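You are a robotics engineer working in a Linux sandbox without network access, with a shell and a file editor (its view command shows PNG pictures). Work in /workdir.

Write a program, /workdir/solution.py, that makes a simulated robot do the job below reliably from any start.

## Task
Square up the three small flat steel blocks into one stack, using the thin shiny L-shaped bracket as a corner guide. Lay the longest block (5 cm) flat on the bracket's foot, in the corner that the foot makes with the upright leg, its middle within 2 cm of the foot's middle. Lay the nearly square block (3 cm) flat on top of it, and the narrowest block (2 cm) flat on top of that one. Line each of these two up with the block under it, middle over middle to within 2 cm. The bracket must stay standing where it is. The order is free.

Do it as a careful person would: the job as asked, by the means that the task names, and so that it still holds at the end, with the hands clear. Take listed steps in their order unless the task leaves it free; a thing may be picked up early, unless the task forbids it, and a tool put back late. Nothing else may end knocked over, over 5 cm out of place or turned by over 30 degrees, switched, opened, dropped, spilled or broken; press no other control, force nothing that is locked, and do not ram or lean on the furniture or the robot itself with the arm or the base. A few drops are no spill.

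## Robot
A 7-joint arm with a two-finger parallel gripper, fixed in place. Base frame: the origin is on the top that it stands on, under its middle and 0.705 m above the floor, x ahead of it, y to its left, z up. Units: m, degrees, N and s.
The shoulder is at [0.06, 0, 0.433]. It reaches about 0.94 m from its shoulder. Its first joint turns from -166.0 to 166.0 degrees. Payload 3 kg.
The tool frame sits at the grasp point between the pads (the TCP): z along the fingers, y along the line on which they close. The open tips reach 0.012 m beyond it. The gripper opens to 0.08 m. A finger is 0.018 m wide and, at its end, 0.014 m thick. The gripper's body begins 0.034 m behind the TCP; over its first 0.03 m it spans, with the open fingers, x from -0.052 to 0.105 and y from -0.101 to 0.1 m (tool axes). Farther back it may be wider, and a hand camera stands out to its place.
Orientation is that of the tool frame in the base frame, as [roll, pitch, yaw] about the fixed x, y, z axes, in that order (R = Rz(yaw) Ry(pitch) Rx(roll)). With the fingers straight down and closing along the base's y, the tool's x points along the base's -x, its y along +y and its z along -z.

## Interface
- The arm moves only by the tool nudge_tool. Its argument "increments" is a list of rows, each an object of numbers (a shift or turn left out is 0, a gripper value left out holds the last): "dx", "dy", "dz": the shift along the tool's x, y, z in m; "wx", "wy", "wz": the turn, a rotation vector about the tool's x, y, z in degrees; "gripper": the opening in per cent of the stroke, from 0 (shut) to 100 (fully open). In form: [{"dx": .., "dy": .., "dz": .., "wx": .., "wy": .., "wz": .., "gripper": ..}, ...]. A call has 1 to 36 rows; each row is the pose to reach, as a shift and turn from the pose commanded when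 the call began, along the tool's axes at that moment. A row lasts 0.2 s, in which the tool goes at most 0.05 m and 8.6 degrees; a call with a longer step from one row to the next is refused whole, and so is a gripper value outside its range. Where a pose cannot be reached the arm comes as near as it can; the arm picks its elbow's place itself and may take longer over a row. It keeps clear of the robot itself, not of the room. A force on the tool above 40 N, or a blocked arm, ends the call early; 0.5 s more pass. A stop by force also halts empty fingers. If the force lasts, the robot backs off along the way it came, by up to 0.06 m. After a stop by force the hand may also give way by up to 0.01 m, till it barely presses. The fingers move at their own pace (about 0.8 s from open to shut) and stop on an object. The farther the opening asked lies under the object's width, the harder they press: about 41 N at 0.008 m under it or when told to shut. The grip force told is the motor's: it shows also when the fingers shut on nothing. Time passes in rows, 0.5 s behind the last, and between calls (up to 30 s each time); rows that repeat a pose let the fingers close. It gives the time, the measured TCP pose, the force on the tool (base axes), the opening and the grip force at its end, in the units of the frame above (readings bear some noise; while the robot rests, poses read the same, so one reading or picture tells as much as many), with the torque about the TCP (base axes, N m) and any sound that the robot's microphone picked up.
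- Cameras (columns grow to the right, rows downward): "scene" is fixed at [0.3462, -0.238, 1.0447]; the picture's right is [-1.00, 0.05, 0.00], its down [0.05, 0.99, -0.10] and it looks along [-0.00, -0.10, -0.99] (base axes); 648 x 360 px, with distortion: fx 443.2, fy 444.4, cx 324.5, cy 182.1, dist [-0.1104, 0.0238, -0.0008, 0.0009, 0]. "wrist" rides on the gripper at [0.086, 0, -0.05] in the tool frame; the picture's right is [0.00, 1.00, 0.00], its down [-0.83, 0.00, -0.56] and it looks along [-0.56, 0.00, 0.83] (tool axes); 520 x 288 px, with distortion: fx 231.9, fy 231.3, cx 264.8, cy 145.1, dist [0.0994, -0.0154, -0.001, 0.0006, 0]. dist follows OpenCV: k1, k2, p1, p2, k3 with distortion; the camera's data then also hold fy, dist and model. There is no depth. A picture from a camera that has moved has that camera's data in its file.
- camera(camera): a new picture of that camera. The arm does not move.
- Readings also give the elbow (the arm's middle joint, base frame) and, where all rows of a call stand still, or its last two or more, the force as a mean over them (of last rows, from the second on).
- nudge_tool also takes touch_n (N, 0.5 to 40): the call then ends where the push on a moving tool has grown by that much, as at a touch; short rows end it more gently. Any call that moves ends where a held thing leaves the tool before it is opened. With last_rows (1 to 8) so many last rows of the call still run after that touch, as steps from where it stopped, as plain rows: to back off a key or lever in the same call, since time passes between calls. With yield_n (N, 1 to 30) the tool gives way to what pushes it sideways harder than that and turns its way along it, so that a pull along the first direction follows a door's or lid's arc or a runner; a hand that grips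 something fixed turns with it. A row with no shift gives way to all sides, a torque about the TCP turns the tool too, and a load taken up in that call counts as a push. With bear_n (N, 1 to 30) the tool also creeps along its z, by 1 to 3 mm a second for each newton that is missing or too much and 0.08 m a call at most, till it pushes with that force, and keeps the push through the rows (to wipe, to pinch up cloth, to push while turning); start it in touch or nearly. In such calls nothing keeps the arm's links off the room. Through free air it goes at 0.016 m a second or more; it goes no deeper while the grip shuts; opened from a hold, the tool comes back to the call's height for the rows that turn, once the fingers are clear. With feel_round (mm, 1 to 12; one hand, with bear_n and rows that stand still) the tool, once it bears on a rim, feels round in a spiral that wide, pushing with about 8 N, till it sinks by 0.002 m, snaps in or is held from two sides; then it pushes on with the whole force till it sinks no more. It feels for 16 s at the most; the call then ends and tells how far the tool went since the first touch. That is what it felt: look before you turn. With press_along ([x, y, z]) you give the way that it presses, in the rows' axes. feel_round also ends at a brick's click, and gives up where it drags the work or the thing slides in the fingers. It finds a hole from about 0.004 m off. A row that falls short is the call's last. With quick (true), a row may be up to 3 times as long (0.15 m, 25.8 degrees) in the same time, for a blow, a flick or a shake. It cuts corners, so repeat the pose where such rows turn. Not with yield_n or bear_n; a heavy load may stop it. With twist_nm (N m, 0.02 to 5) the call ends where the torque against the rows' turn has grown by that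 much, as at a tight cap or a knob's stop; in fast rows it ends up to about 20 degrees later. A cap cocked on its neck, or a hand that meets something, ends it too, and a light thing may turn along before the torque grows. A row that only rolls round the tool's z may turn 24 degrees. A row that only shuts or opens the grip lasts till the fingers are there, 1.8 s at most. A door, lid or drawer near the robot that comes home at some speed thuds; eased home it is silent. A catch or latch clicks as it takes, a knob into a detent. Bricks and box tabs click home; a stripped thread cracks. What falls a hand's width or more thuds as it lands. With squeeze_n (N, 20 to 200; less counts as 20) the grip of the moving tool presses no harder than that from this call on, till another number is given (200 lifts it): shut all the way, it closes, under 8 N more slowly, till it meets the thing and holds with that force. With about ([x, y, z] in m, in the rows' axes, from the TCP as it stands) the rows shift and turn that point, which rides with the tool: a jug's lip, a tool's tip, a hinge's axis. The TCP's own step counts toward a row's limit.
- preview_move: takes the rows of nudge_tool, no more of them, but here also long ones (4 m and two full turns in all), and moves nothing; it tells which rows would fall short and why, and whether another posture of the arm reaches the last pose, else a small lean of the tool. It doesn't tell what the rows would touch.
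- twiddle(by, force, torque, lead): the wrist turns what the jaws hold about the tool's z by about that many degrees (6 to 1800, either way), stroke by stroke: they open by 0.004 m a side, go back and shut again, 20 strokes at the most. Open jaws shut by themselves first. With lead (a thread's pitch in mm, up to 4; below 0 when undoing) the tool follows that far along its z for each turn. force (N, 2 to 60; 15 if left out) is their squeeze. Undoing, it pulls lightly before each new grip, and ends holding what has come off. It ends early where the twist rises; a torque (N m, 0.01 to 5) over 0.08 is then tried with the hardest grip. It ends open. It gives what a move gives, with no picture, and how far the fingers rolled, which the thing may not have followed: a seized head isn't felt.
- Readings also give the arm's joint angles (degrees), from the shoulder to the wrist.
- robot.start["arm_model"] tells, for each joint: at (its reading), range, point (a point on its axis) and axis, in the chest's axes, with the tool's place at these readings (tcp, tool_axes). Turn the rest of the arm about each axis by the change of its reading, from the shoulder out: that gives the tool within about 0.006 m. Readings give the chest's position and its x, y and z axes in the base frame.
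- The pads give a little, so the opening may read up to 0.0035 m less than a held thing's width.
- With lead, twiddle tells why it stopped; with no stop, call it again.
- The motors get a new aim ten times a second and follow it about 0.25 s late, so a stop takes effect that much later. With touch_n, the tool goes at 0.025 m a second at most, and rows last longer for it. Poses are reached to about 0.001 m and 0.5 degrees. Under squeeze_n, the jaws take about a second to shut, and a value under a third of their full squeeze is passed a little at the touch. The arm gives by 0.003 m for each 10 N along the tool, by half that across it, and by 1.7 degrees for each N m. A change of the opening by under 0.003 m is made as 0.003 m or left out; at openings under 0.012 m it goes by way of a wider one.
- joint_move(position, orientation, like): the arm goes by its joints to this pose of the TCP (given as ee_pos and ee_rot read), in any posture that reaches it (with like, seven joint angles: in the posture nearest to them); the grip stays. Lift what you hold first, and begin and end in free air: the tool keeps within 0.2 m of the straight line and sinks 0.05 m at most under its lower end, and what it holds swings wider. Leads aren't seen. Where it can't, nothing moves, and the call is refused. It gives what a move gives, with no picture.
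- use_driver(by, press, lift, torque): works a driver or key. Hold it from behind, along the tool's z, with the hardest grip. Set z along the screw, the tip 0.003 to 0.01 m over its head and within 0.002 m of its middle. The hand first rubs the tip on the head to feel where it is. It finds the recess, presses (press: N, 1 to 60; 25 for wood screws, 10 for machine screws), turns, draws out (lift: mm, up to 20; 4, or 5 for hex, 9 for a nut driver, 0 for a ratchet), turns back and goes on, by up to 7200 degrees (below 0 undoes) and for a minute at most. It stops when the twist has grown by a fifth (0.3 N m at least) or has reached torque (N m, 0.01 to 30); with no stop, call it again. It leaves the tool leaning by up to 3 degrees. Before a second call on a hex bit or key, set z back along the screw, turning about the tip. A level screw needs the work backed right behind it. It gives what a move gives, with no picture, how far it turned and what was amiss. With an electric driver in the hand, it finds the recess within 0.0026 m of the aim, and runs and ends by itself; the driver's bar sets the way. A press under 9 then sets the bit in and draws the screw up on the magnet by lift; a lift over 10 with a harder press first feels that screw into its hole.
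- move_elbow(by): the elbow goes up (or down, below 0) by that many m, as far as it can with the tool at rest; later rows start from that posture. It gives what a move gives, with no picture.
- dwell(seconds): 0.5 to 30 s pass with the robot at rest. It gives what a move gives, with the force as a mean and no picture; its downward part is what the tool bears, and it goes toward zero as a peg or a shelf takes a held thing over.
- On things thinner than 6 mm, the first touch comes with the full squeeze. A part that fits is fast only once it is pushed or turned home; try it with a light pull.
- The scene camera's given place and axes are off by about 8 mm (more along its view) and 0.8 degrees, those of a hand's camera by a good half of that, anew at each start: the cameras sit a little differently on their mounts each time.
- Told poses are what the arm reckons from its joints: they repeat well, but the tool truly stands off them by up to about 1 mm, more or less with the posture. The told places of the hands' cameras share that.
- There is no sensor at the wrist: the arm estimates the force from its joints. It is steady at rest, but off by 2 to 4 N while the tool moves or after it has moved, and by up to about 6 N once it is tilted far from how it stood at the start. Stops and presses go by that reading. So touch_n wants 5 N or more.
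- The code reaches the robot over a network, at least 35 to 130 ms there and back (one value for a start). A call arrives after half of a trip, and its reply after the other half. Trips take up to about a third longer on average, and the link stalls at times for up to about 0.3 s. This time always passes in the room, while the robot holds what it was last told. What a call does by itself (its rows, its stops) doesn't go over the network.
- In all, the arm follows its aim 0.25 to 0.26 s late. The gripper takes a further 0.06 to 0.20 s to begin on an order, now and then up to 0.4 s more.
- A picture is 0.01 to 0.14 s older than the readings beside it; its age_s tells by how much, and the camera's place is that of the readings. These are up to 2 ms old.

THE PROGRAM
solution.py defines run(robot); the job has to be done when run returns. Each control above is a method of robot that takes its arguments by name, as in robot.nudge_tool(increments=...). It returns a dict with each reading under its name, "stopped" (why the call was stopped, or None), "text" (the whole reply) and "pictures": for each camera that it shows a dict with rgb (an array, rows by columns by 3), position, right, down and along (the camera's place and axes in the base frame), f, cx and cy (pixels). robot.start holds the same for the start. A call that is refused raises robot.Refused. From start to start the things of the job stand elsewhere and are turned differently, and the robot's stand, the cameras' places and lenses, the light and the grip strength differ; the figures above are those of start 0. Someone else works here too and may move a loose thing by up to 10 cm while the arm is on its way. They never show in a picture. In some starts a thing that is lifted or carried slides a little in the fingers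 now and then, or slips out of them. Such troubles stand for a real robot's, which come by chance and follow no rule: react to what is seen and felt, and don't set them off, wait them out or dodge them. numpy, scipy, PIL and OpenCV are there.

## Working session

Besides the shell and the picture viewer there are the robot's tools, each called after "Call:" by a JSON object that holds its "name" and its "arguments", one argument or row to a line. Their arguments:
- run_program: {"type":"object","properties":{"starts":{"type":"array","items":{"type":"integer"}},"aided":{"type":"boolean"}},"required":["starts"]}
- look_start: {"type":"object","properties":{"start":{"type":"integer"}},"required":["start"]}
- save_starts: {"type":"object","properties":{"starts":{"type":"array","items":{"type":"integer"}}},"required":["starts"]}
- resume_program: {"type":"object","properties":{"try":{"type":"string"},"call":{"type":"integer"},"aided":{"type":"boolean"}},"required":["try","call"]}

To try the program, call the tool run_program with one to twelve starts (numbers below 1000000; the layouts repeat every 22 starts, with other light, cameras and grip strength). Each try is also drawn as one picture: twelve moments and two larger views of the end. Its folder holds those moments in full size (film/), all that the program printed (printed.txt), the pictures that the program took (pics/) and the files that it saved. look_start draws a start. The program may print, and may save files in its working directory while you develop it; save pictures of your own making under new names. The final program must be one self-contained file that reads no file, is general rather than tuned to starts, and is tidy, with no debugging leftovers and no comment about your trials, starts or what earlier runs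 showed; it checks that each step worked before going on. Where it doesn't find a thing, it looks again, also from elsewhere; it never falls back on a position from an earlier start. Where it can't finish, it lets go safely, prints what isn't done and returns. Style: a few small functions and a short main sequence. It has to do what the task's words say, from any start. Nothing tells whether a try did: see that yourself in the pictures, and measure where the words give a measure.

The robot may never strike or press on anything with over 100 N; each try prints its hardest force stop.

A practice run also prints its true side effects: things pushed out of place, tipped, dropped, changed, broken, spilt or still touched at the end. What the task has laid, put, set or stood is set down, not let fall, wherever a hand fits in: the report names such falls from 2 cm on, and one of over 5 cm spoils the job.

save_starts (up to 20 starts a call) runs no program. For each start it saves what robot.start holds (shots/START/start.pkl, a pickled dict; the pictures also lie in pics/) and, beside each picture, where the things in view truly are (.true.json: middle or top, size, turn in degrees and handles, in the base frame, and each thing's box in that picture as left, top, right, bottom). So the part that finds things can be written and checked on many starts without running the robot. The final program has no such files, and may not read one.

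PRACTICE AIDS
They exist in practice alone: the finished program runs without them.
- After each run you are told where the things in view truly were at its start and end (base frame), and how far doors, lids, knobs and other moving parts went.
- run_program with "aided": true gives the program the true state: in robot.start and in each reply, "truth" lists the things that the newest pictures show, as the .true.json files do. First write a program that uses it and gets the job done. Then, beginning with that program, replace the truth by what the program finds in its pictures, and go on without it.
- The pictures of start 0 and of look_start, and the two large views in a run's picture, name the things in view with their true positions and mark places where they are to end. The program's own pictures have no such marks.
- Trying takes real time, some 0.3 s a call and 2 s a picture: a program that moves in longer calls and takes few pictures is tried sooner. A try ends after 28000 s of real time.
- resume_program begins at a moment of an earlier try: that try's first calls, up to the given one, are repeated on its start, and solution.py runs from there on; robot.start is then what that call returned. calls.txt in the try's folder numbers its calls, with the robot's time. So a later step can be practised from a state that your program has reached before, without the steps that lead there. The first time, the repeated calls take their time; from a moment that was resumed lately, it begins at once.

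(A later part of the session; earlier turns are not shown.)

Call:
{"name": "run_program", "arguments": {
  "starts": [484,485,486,487,488,489,490,491,492,493,494]
}}

```text
start 484: the program ran to its end; ended at 285 s after 169 calls; force stops 0; side effects: none; picture: runs/051_start484/film.png
truly, at the start (base frame, m): 50 mm gauge block middle [0.68, -0.544, 0.005], turned 167.0 degrees; angle bracket middle [0.555, -0.475, 0.03], turned -156.0 degrees; 30 mm gauge block middle [0.352, -0.261, 0.005], turned -154.0 degrees; 20 mm gauge block middle [0.184, -0.307, 0.005], turned 30.0 degrees; turntable switch middle [0.632, -0.338, 0.039], slid to 0.0 (shut 0.0, open 0.018)
truly, at the end (base frame, m): 50 mm gauge block middle [0.557, -0.474, 0.007], turned -157.0 degrees; angle bracket middle [0.555, -0.475, 0.03], turned -157.0 degrees; 30 mm gauge block middle [0.557, -0.474, 0.016], turned -156.0 degrees; 20 mm gauge block middle [0.557, -0.475, 0.025], turned -156.0 degrees; turntable switch middle [0.632, -0.338, 0.039], slid to 0.0 (shut 0.0, open 0.018); primed door hinge half middle [0.728, -0.417, 0.029], turned -25.0 degrees; scanning turntable middle [0.661, -0.215, 0.015], turned -45.0 degrees; turntable plate middle [0.672, -0.205, 0.037], turned to 0.0 degrees (shut 0.0, open 360.0); cast bearing flange middle [0.835, -0.325, 0.025], turned -45.0 degrees; microfibre cloth middle [0.902, -0.551, 0.003], its own corners [[0.758, -0.553, 0.003], [0.898, -0.691, 0.003], [1.038, -0.551, 0.003], [0.898, -0.412, 0.004]], 100% lying open
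truly, parts that move: turntable switch slides from 0 (shut) to 18 (open) mm: 0 at the start, 0 to 0 on the way, 0 at the end; turntable plate turns from 0 (shut) to 360 (open) degrees: 0 at the start, 0 to 0 on the way, 0 at the end; lens shutter slides from 0 (shut) to 34 (open) mm: 0 at the start, 0 to 0 on the way, 0 at the end; scanner power key slides from 0 (shut) to 2 (open) mm: -0 at the start, -0 to -0 on the way, -0 at the end; scanner scan key slides from 0 (shut) to 2 (open) mm: -0 at the start, -0 to -0 on the way, -0 at the end
Setback: the 5 cm block is not where it was
Setback: a block slipped out of the fingers

start 485: the program ran to its end; ended at 339 s after 186 calls; force stops 0; side effects: none; picture: runs/051_start485/film.png
truly, at the start (base frame, m): 50 mm gauge block middle [0.807, 0.007, 0.005], turned 62.0 degrees; angle bracket middle [0.735, -0.007, 0.03], turned 118.0 degrees; 30 mm gauge block middle [0.617, 0.078, 0.005], turned 134.0 degrees; 20 mm gauge block middle [0.467, -0.062, 0.005], turned -125.0 degrees
truly, at the end (base frame, m): 50 mm gauge block middle [0.736, -0.009, 0.007], turned -63.0 degrees; angle bracket middle [0.735, -0.007, 0.03], turned 118.0 degrees; 30 mm gauge block middle [0.736, -0.01, 0.016], turned 118.0 degrees; 20 mm gauge block middle [0.737, -0.011, 0.025], turned -63.0 degrees; turntable switch middle [0.786, 0.208, 0.039], slid to 0.0 (shut 0.0, open 0.018); primed door hinge half middle [0.91, 0.22, 0.029], turned 20.0 degrees; scanning turntable middle [0.72, 0.315, 0.015], turned 0.0 degrees; turntable plate middle [0.72, 0.33, 0.037], turned to 0.0 degrees (shut 0.0, open 360.0)
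truly, parts that move: turntable switch slides from 0 (shut) to 18 (open) mm: 0 at the start, 0 to 0 on the way, 0 at the end; lens shutter slides from 0 (shut) to 34 (open) mm: 0 at the start, 0 to 0 on the way, 0 at the end; turntable plate turns from 0 (shut) to 360 (open) degrees: 0 at the start, 0 to 0 on the way, 0 at the end; scanner power key slides from 0 (shut) to 2 (open) mm: -0 at the start, -0 to -0 on the way, -0 at the end; scanner scan key slides from 0 (shut) to 2 (open) mm: -0 at the start, -0 to -0 on the way, -0 at the end
Setback: the 5 cm block is not where it was
Setback: a block slipped out of the fingers
Setback: a block slipped out of the fingers

start 486: the program ran to its end; ended at 205 s after 125 calls; force stops 0; side effects: none; picture: runs/051_start486/film.png
truly, at the start (base frame, m): 50 mm gauge block middle [0.823, -0.013, 0.005], turned 30.0 degrees; angle bracket middle [0.53, -0.078, 0.03], turned 121.0 degrees; 30 mm gauge block middle [0.315, 0.074, 0.005], turned 121.0 degrees; 20 mm gauge block middle [0.714, -0.048, 0.005], turned 84.0 degrees; lens shutter middle [0.476, 0.307, 0.037], slid to 0.0 (shut 0.0, open 0.034); red scanner panel middle [0.351, 0.32, 0.05], turned 0.0 degrees; scanner scan key middle [0.311, 0.238, 0.07], slid to -0.0 (shut 0.0, open 0.002); scanner power key middle [0.311, 0.198, 0.07], slid to -0.0 (shut 0.0, open 0.002); battery latch middle [0.306, 0.405, 0.106], turned to 0.0 degrees (shut 0.0, open 90.0); battery pack middle [0.306, 0.425, 0.084], turned 0.0 degrees; turntable plate middle [0.82, 0.33, 0.037], turned to 0.0 degrees (shut 0.0, open 360.0); scanning turntable middle [0.82, 0.315, 0.015], turned 0.0 degrees; bright steel bracket middle [0.65, 0.56, 0.02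], turned 0.0 degrees
truly, at the end (base frame, m): 50 mm gauge block middle [0.532, -0.079, 0.007], turned -58.0 degrees; angle bracket middle [0.53, -0.078, 0.03], turned 122.0 degrees; 30 mm gauge block middle [0.532, -0.08, 0.016], turned -59.0 degrees; 20 mm gauge block middle [0.532, -0.081, 0.025], turned 121.0 degrees; scanner power key middle [0.311, 0.198, 0.07], slid to -0.0 (shut 0.0, open 0.002); scanner scan key middle [0.311, 0.238, 0.07], slid to -0.0 (shut 0.0, open 0.002); lens shutter middle [0.476, 0.307, 0.037], slid to 0.0 (shut 0.0, open 0.034); red scanner panel middle [0.351, 0.32, 0.05], turned 0.0 degrees; turntable switch middle [0.886, 0.208, 0.039], slid to 0.0 (shut 0.0, open 0.018)
truly, parts that move: lens shutter slides from 0 (shut) to 34 (open) mm: 0 at the start, 0 to 0 on the way, 0 at the end; scanner scan key slides from 0 (shut) to 2 (open) mm: -0 at the start, -0 to -0 on the way, -0 at the end; scanner power key slides from 0 (shut) to 2 (open) mm: -0 at the start, -0 to -0 on the way, -0 at the end; battery latch turns from 0 (shut) to 90 (open) degrees: 0 at the start, 0 to 0 on the way, 0 at the end; turntable plate turns from 0 (shut) to 360 (open) degrees: 0 at the start, 0 to 0 on the way, 0 at the end; turntable switch slides from 0 (shut) to 18 (open) mm: 0 at the start, 0 to 0 on the way, 0 at the end

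start 487: the program ran to its end; ended at 258 s after 151 calls; force stops 0; side effects: none; picture: runs/051_start487/film.png
truly, at the start (base frame, m): 50 mm gauge block middle [0.594, 0.054, 0.005], turned -108.0 degrees; angle bracket middle [0.662, -0.062, 0.03], turned 158.0 degrees; 30 mm gauge block middle [0.283, -0.079, 0.005], turned 94.0 degrees; 20 mm gauge block middle [0.325, 0.015, 0.005], turned -171.0 degrees
truly, at the end (base frame, m): 50 mm gauge block middle [0.665, -0.064, 0.007], turned 158.0 degrees; angle bracket middle [0.663, -0.063, 0.03], turned 158.0 degrees; 30 mm gauge block middle [0.667, -0.064, 0.016], turned -23.0 degrees; 20 mm gauge block middle [0.666, -0.064, 0.025], turned -23.0 degrees; turntable switch middle [0.786, 0.208, 0.039], slid to 0.0 (shut 0.0, open 0.018); scanning turntable middle [0.72, 0.315, 0.015], turned 0.0 degrees; turntable plate middle [0.72, 0.33, 0.037], turned to 0.0 degrees (shut 0.0, open 360.0); primed door hinge half middle [0.91, 0.22, 0.029], turned 20.0 degrees
truly, parts that move: scanner power key slides from 0 (shut) to 2 (open) mm: -0 at the start, -0 to -0 on the way, -0 at the end; scanner scan key slides from 0 (shut) to 2 (open) mm: -0 at the start, -0 to -0 on the way, -0 at the end; lens shutter slides from 0 (shut) to 34 (open) mm: 0 at the start, 0 to 0 on the way, 0 at the end; turntable switch slides from 0 (shut) to 18 (open) mm: 0 at the start, 0 to 0 on the way, 0 at the end; turntable plate turns from 0 (shut) to 360 (open) degrees: 0 at the start, 0 to 0 on the way, 0 at the end
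Setback: a block slipped out of the fingers

start 488: the program ran to its end; ended at 205 s after 130 calls; force stops 0; side effects: none; picture: runs/051_start488/film.png
truly, at the start (base frame, m): 50 mm gauge block middle [0.59, -0.111, 0.005], turned -155.0 degrees; angle bracket middle [0.768, -0.022, 0.03], turned 145.0 degrees; 30 mm gauge block middle [0.617, -0.046, 0.005], turned 19.0 degrees; 20 mm gauge block middle [0.335, -0.063, 0.005], turned 98.0 degrees; lens shutter middle [0.376, 0.307, 0.037], slid to 0.0 (shut 0.0, open 0.034); red scanner panel middle [0.251, 0.32, 0.05], turned 0.0 degrees; battery latch middle [0.206, 0.405, 0.106], turned to 0.0 degrees (shut 0.0, open 90.0); scanner scan key middle [0.211, 0.238, 0.07], slid to -0.0 (shut 0.0, open 0.002); battery pack middle [0.206, 0.425, 0.084], turned 0.0 degrees; scanner power key middle [0.211, 0.198, 0.07], slid to -0.0 (shut 0.0, open 0.002); turntable plate middle [0.72, 0.33, 0.037], turned to 0.0 degrees (shut 0.0, open 360.0); bright steel bracket middle [0.55, 0.56, 0.02], turned 0.0 degrees; scanning turntable middle [0.72, 0.315, 0.015], turned 0.0 degrees; matting spray trigger middle [0.53, 0.699, 0.18], turned to -0.0 degrees (shut 0.0, open 20.0); turntable switch middle [0.786, 0.208, 0.039], slid to 0.0 (shut 0.0, open 0.018); calibration block middle [0.42, 0.67, 0.045], turned 8.0 degrees
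truly, at the end (base frame, m): 50 mm gauge block middle [0.771, -0.023, 0.007], turned -35.0 degrees; angle bracket middle [0.769, -0.022, 0.03], turned 145.0 degrees; 30 mm gauge block middle [0.772, -0.025, 0.016], turned -35.0 degrees; 20 mm gauge block middle [0.771, -0.024, 0.025], turned -36.0 degrees; primed door hinge half middle [0.91, 0.22, 0.029], turned 20.0 degrees; scanning turntable middle [0.72, 0.315, 0.015], turned 0.0 degrees; turntable plate middle [0.72, 0.33, 0.037], turned to 0.0 degrees (shut 0.0, open 360.0)
truly, parts that move: lens shutter slides from 0 (shut) to 34 (open) mm: 0 at the start, 0 to 0 on the way, 0 at the end; battery latch turns from 0 (shut) to 90 (open) degrees: 0 at the start, 0 to 0 on the way, 0 at the end; scanner scan key slides from 0 (shut) to 2 (open) mm: -0 at the start, -0 to -0 on the way, -0 at the end; scanner power key slides from 0 (shut) to 2 (open) mm: -0 at the start, -0 to -0 on the way, -0 at the end; turntable plate turns from 0 (shut) to 360 (open) degrees: 0 at the start, 0 to 0 on the way, 0 at the end; matting spray trigger turns from 0 (shut) to 20 (open) degrees: -0 at the start, -0 to -0 on the way, -0 at the end; turntable switch slides from 0 (shut) to 18 (open) mm: 0 at the start, 0 to 0 on the way, 0 at the end
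Setback: the 5 cm block is not where it was

start 489: the program ran to its end; ended at 205 s after 115 calls; force stops 0; side effects: none; picture: runs/051_start489/film.png
truly, at the start (base frame, m): 50 mm gauge block middle [0.777, -0.116, 0.005], turned -164.0 degrees; angle bracket middle [0.771, 0.111, 0.03], turned 110.0 degrees; 30 mm gauge block middle [0.655, 0.109, 0.005], turned 72.0 degrees; 20 mm gauge block middle [0.415, -0.057, 0.005], turned 8.0 degrees
truly, at the end (base frame, m): 50 mm gauge block middle [0.772, 0.108, 0.007], turned 110.0 degrees; angle bracket middle [0.772, 0.109, 0.03], turned 110.0 degrees; 30 mm gauge block middle [0.773, 0.104, 0.016], turned -71.0 degrees; 20 mm gauge block middle [0.773, 0.104, 0.025], turned 111.0 degrees; turntable switch middle [0.836, 0.208, 0.039], slid to 0.0 (shut 0.0, open 0.018); turntable plate middle [0.77, 0.33, 0.037], turned to 0.0 degrees (shut 0.0, open 360.0); scanning turntable middle [0.77, 0.315, 0.015], turned 0.0 degrees; primed door hinge half middle [0.96, 0.22, 0.029], turned 20.0 degrees; cast bearing flange middle [0.97, 0.36, 0.025], turned 0.0 degrees; lens shutter middle [0.426, 0.307, 0.037], slid to 0.0 (shut 0.0, open 0.034); microfibre cloth middle [1.177, 0.248, 0.003], its own corners [[1.077, 0.145, 0.003], [1.274, 0.146, 0.003], [1.274, 0.344, 0.003], [1.077, 0.343, 0.004]], 100% lying open
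truly, parts that move: turntable switch slides from 0 (shut) to 18 (open) mm: 0 at the start, 0 to 0 on the way, 0 at the end; turntable plate turns from 0 (shut) to 360 (open) degrees: 0 at the start, 0 to 0 on the way, 0 at the end; lens shutter slides from 0 (shut) to 34 (open) mm: 0 at the start, 0 to 0 on the way, 0 at the end; scanner power key slides from 0 (shut) to 2 (open) mm: -0 at the start, -0 to -0 on the way, -0 at the end; scanner scan key slides from 0 (shut) to 2 (open) mm: -0 at the start, -0 to -0 on the way, -0 at the end; battery latch turns from 0 (shut) to 90 (open) degrees: 0 at the start, 0 to 0 on the way, 0 at the end

start 490: the program ran to its end; ended at 195 s after 123 calls; force stops 0; side effects: none; picture: runs/051_start490/film.png
truly, at the start (base frame, m): 50 mm gauge block middle [0.82, 0.002, 0.005], turned 66.0 degrees; angle bracket middle [0.566, 0.009, 0.03], turned 162.0 degrees; 30 mm gauge block middle [0.65, -0.122, 0.005], turned -6.0 degrees; 20 mm gauge block middle [0.404, -0.093, 0.005], turned 118.0 degrees; lens shutter middle [0.426, 0.307, 0.037], slid to 0.0 (shut 0.0, open 0.034); red scanner panel middle [0.301, 0.32, 0.05], turned 0.0 degrees; bright steel bracket middle [0.6, 0.56, 0.02], turned 0.0 degrees; matting spray trigger middle [0.58, 0.699, 0.18], turned to -0.0 degrees (shut 0.0, open 20.0); calibration block middle [0.47, 0.67, 0.045], turned 8.0 degrees
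truly, at the end (base frame, m): 50 mm gauge block middle [0.566, 0.009, 0.007], turned -18.0 degrees; angle bracket middle [0.566, 0.009, 0.03], turned 162.0 degrees; 30 mm gauge block middle [0.567, 0.009, 0.016], turned 161.0 degrees; 20 mm gauge block middle [0.568, 0.009, 0.025], turned -18.0 degrees; lens shutter middle [0.426, 0.307, 0.037], slid to 0.0 (shut 0.0, open 0.034); turntable switch middle [0.836, 0.208, 0.039], slid to 0.0 (shut 0.0, open 0.018); scanning turntable middle [0.77, 0.315, 0.015], turned 0.0 degrees; turntable plate middle [0.77, 0.33, 0.037], turned to 0.0 degrees (shut 0.0, open 360.0); red scanner panel middle [0.301, 0.32, 0.05], turned 0.0 degrees
truly, parts that move: lens shutter slides from 0 (shut) to 34 (open) mm: 0 at the start, 0 to 0 on the way, 0 at the end; matting spray trigger turns from 0 (shut) to 20 (open) degrees: -0 at the start, -0 to -0 on the way, -0 at the end; turntable switch slides from 0 (shut) to 18 (open) mm: 0 at the start, 0 to 0 on the way, 0 at the end; turntable plate turns from 0 (shut) to 360 (open) degrees: 0 at the start, 0 to 0 on the way, 0 at the end

start 491: the program ran to its end; ended at 303 s after 176 calls; force stops 0; side effects: none; picture: runs/051_start491/film.png
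truly, at the start (base frame, m): 50 mm gauge block middle [0.776, -0.069, 0.005], turned 31.0 degrees; angle bracket middle [0.656, 0.117, 0.03], turned 33.0 degrees; 30 mm gauge block middle [0.296, 0.01, 0.005], turned 117.0 degrees; 20 mm gauge block middle [0.417, -0.096, 0.005], turned -76.0 degrees; lens shutter middle [0.376, 0.307, 0.037], slid to 0.0 (shut 0.0, open 0.034); red scanner panel middle [0.251, 0.32, 0.05], turned 0.0 degrees; battery latch middle [0.206, 0.405, 0.106], turned to 0.0 degrees (shut 0.0, open 90.0); turntable plate middle [0.72, 0.33, 0.037], turned to 0.0 degrees (shut 0.0, open 360.0); battery pack middle [0.206, 0.425, 0.084], turned 0.0 degrees; scanning turntable middle [0.72, 0.315, 0.015], turned 0.0 degrees; turntable switch middle [0.786, 0.208, 0.039], slid to 0.0 (shut 0.0, open 0.018); bright steel bracket middle [0.55, 0.56, 0.02], turned 0.0 degrees
truly, at the end (base frame, m): 50 mm gauge block middle [0.653, 0.115, 0.007], turned 32.0 degrees; angle bracket middle [0.655, 0.116, 0.03], turned 32.0 degrees; 30 mm gauge block middle [0.653, 0.115, 0.016], turned -147.0 degrees; 20 mm gauge block middle [0.653, 0.115, 0.025], turned 32.0 degrees; turntable switch middle [0.786, 0.208, 0.039], slid to 0.0 (shut 0.0, open 0.018); scanning turntable middle [0.72, 0.315, 0.015], turned 0.0 degrees; turntable plate middle [0.72, 0.33, 0.037], turned to 0.0 degrees (shut 0.0, open 360.0); primed door hinge half middle [0.91, 0.22, 0.029], turned 20.0 degrees; cast bearing flange middle [0.92, 0.36, 0.025], turned 0.0 degrees; lens shutter middle [0.376, 0.307, 0.037], slid to 0.0 (shut 0.0, open 0.034)
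truly, parts that move: lens shutter slides from 0 (shut) to 34 (open) mm: 0 at the start, 0 to 0 on the way, 0 at the end; battery latch turns from 0 (shut) to 90 (open) degrees: 0 at the start, 0 to 0 on the way, 0 at the end; turntable plate turns from 0 (shut) to 360 (open) degrees: 0 at the start, 0 to 0 on the way, 0 at the end; turntable switch slides from 0 (shut) to 18 (open) mm: 0 at the start, 0 to 0 on the way, 0 at the end; scanner power key slides from 0 (shut) to 2 (open) mm: -0 at the start, -0 to -0 on the way, -0 at the end; scanner scan key slides from 0 (shut) to 2 (open) mm: -0 at the start, -0 to -0 on the way, -0 at the end
Setback: a block slipped out of the fingers

start 492: the program ran to its end; ended at 339 s after 196 calls; force stops 0; side effects: none; picture: runs/051_start492/film.png
truly, at the start (base frame, m): 50 mm gauge block middle [0.612, 0.554, 0.005], turned 135.0 degrees; angle bracket middle [0.511, 0.512, 0.03], turned 146.0 degrees; 30 mm gauge block middle [0.168, 0.291, 0.005], turned -45.0 degrees; 20 mm gauge block middle [0.205, 0.252, 0.005], turned -178.0 degrees; lens shutter middle [0.049, 0.483, 0.037], slid to 0.0 (shut 0.0, open 0.034); scanner scan key middle [-0.019, 0.317, 0.07], slid to -0.0 (shut 0.0, open 0.002); scanner power key middle [0.009, 0.289, 0.07], slid to -0.0 (shut 0.0, open 0.002); red scanner panel middle [-0.049, 0.403, 0.05], turned 45.0 degrees; turntable plate middle [0.276, 0.742, 0.037], turned to 0.0 degrees (shut 0.0, open 360.0); bright steel bracket middle [-0.007, 0.785, 0.02], turned 45.0 degrees; scanning turntable middle [0.287, 0.732, 0.015], turned 45.0 degrees
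truly, at the end (base frame, m): 50 mm gauge block middle [0.513, 0.511, 0.007], turned 146.0 degrees; angle bracket middle [0.511, 0.512, 0.03], turned 146.0 degrees; 30 mm gauge block middle [0.515, 0.509, 0.016], turned -34.0 degrees; 20 mm gauge block middle [0.514, 0.51, 0.025], turned -34.0 degrees; turntable switch middle [0.409, 0.703, 0.039], slid to 0.0 (shut 0.0, open 0.018); primed door hinge half middle [0.489, 0.799, 0.029], turned 65.0 degrees; scanning turntable middle [0.287, 0.732, 0.015], turned 45.0 degrees; turntable plate middle [0.276, 0.742, 0.037], turned to 0.0 degrees (shut 0.0, open 360.0); cast bearing flange middle [0.396, 0.905, 0.025], turned 45.0 degrees
truly, parts that move: lens shutter slides from 0 (shut) to 34 (open) mm: 0 at the start, 0 to 0 on the way, 0 at the end; scanner scan key slides from 0 (shut) to 2 (open) mm: -0 at the start, -0 to -0 on the way, -0 at the end; scanner power key slides from 0 (shut) to 2 (open) mm: -0 at the start, -0 to -0 on the way, -0 at the end; turntable plate turns from 0 (shut) to 360 (open) degrees: 0 at the start, 0 to 0 on the way, 0 at the end; turntable switch slides from 0 (shut) to 18 (open) mm: 0 at the start, 0 to 0 on the way, 0 at the end
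Setback: a block slipped out of the fingers

start 493: the program ran to its end; ended at 334 s after 190 calls; force stops 0; side effects: none; picture: runs/051_start493/film.png
truly, at the start (base frame, m): 50 mm gauge block middle [0.828, -0.114, 0.005], turned 131.0 degrees; angle bracket middle [0.621, -0.002, 0.03], turned 40.0 degrees; 30 mm gauge block middle [0.284, 0.032, 0.005], turned -147.0 degrees; 20 mm gauge block middle [0.553, -0.027, 0.005], turned -50.0 degrees; lens shutter middle [0.376, 0.307, 0.037], slid to 0.0 (shut 0.0, open 0.034); red scanner panel middle [0.251, 0.32, 0.05], turned 0.0 degrees; battery latch middle [0.206, 0.405, 0.106], turned to 0.0 degrees (shut 0.0, open 90.0); battery pack middle [0.206, 0.425, 0.084], turned 0.0 degrees; bright steel bracket middle [0.55, 0.56, 0.02], turned 0.0 degrees; turntable plate middle [0.72, 0.33, 0.037], turned to 0.0 degrees (shut 0.0, open 360.0); scanning turntable middle [0.72, 0.315, 0.015], turned 0.0 degrees; calibration block middle [0.42, 0.67, 0.045], turned 8.0 degrees
truly, at the end (base frame, m): 50 mm gauge block middle [0.619, -0.004, 0.007], turned 40.0 degrees; angle bracket middle [0.62, -0.003, 0.03], turned 39.0 degrees; 30 mm gauge block middle [0.617, -0.006, 0.016], turned -141.0 degrees; 20 mm gauge block middle [0.617, -0.006, 0.025], turned -141.0 degrees; turntable switch middle [0.786, 0.208, 0.039], slid to 0.0 (shut 0.0, open 0.018); scanning turntable middle [0.72, 0.315, 0.015], turned 0.0 degrees; turntable plate middle [0.72, 0.33, 0.037], turned to 0.0 degrees (shut 0.0, open 360.0); primed door hinge half middle [0.91, 0.22, 0.029], turned 20.0 degrees
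truly, parts that move: lens shutter slides from 0 (shut) to 34 (open) mm: 0 at the start, 0 to 0 on the way, 0 at the end; battery latch turns from 0 (shut) to 90 (open) degrees: 0 at the start, 0 to 0 on the way, 0 at the end; turntable plate turns from 0 (shut) to 360 (open) degrees: 0 at the start, 0 to 0 on the way, 0 at the end; turntable switch slides from 0 (shut) to 18 (open) mm: 0 at the start, 0 to 0 on the way, 0 at the end; scanner power key slides from 0 (shut) to 2 (open) mm: -0 at the start, -0 to -0 on the way, -0 at the end; scanner scan key slides from 0 (shut) to 2 (open) mm: -0 at the start, -0 to -0 on the way, -0 at the end
Setback: the 3 cm block is not where it was

start 494: the program ran to its end; ended at 577 s after 317 calls; force stops 0; side effects: none; picture: runs/051_start494/film.png
truly, at the start (base frame, m): 50 mm gauge block middle [0.879, 0.004, 0.005], turned 111.0 degrees; angle bracket middle [0.735, 0.101, 0.03], turned 86.0 degrees; 30 mm gauge block middle [0.609, -0.084, 0.005], turned 158.0 degrees; 20 mm gauge block middle [0.511, 0.002, 0.005], turned -112.0 degrees
truly, at the end (base frame, m): 50 mm gauge block middle [0.731, 0.09, 0.007], turned 83.0 degrees; angle bracket middle [0.732, 0.092, 0.03], turned 83.0 degrees; 30 mm gauge block middle [0.731, 0.089, 0.016], turned 84.0 degrees; 20 mm gauge block middle [0.731, 0.089, 0.025], turned 84.0 degrees; turntable switch middle [0.786, 0.208, 0.039], slid to 0.0 (shut 0.0, open 0.018); primed door hinge half middle [0.91, 0.22, 0.029], turned 20.0 degrees; turntable plate middle [0.72, 0.33, 0.037], turned to 0.0 degrees (shut 0.0, open 360.0); scanning turntable middle [0.72, 0.315, 0.015], turned 0.0 degrees
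truly, parts that move: turntable switch slides from 0 (shut) to 18 (open) mm: 0 at the start, 0 to 0 on the way, 0 at the end; scanner power key slides from 0 (shut) to 2 (open) mm: -0 at the start, -0 to -0 on the way, -0 at the end; turntable plate turns from 0 (shut) to 360 (open) degrees: 0 at the start, 0 to 0 on the way, 0 at the end; lens shutter slides from 0 (shut) to 34 (open) mm: 0 at the start, 0 to 0 on the way, 0 at the end; scanner scan key slides from 0 (shut) to 2 (open) mm: -0 at the start, -0 to -0 on the way, -0 at the end
Setback: a block slipped out of the fingers
Setback: a block slipped out of the fingers
Setback: a block slipped out of the fingers
Setback: a block slipped out of the fingers
Setback: a block slipped out of the fingers
Setback: a block slipped out of the fingers
```

View /workdir/runs/051_start494/film.png

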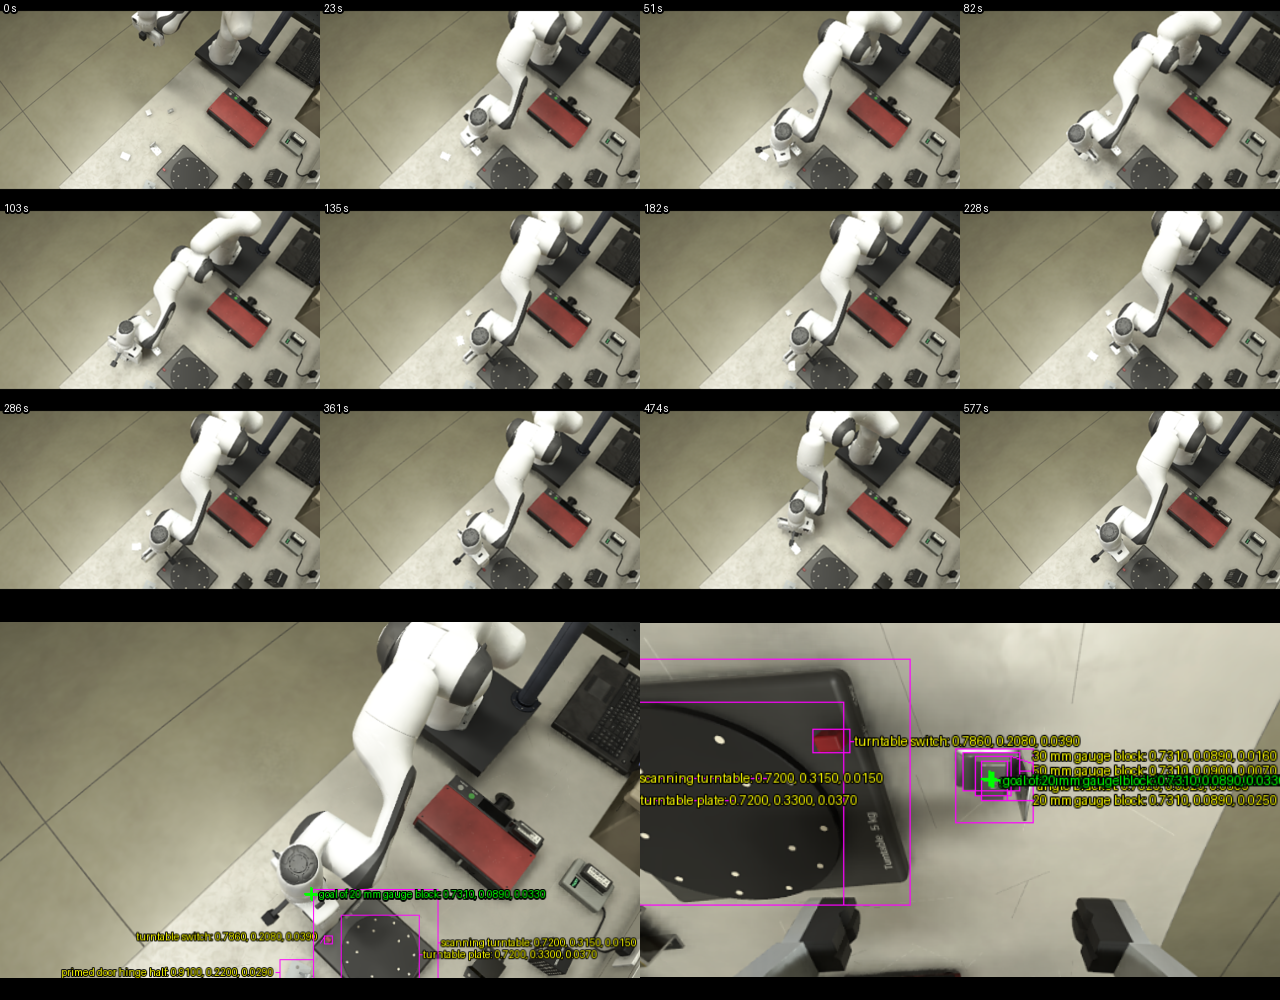

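```bash
cd /workdir && cmp solution.py runs/051_start494/solution.py && cmp solution.py runs/050_start473/solution.py && echo same; cat runs/05[01]_*/printed.txt | grep -c slipped; grep -l slipped runs/05[01]_*/printed.txt | wc -l; cat runs/05[01]_*/printed.txt | sort | uniq -c
```

```text
same
20
9
      1 Not done: the 2 cm block is not on the stack.
      1 Not done: the 3 cm block is not on the stack.
      1 Not done: the 5 cm block is not on the stack.
     20 Setback: a block slipped out of the fingers
      3 Setback: the 3 cm block is not where it was
      7 Setback: the 5 cm block is not where it was
     15 Setback: there is no way to move the 5 cm block
```

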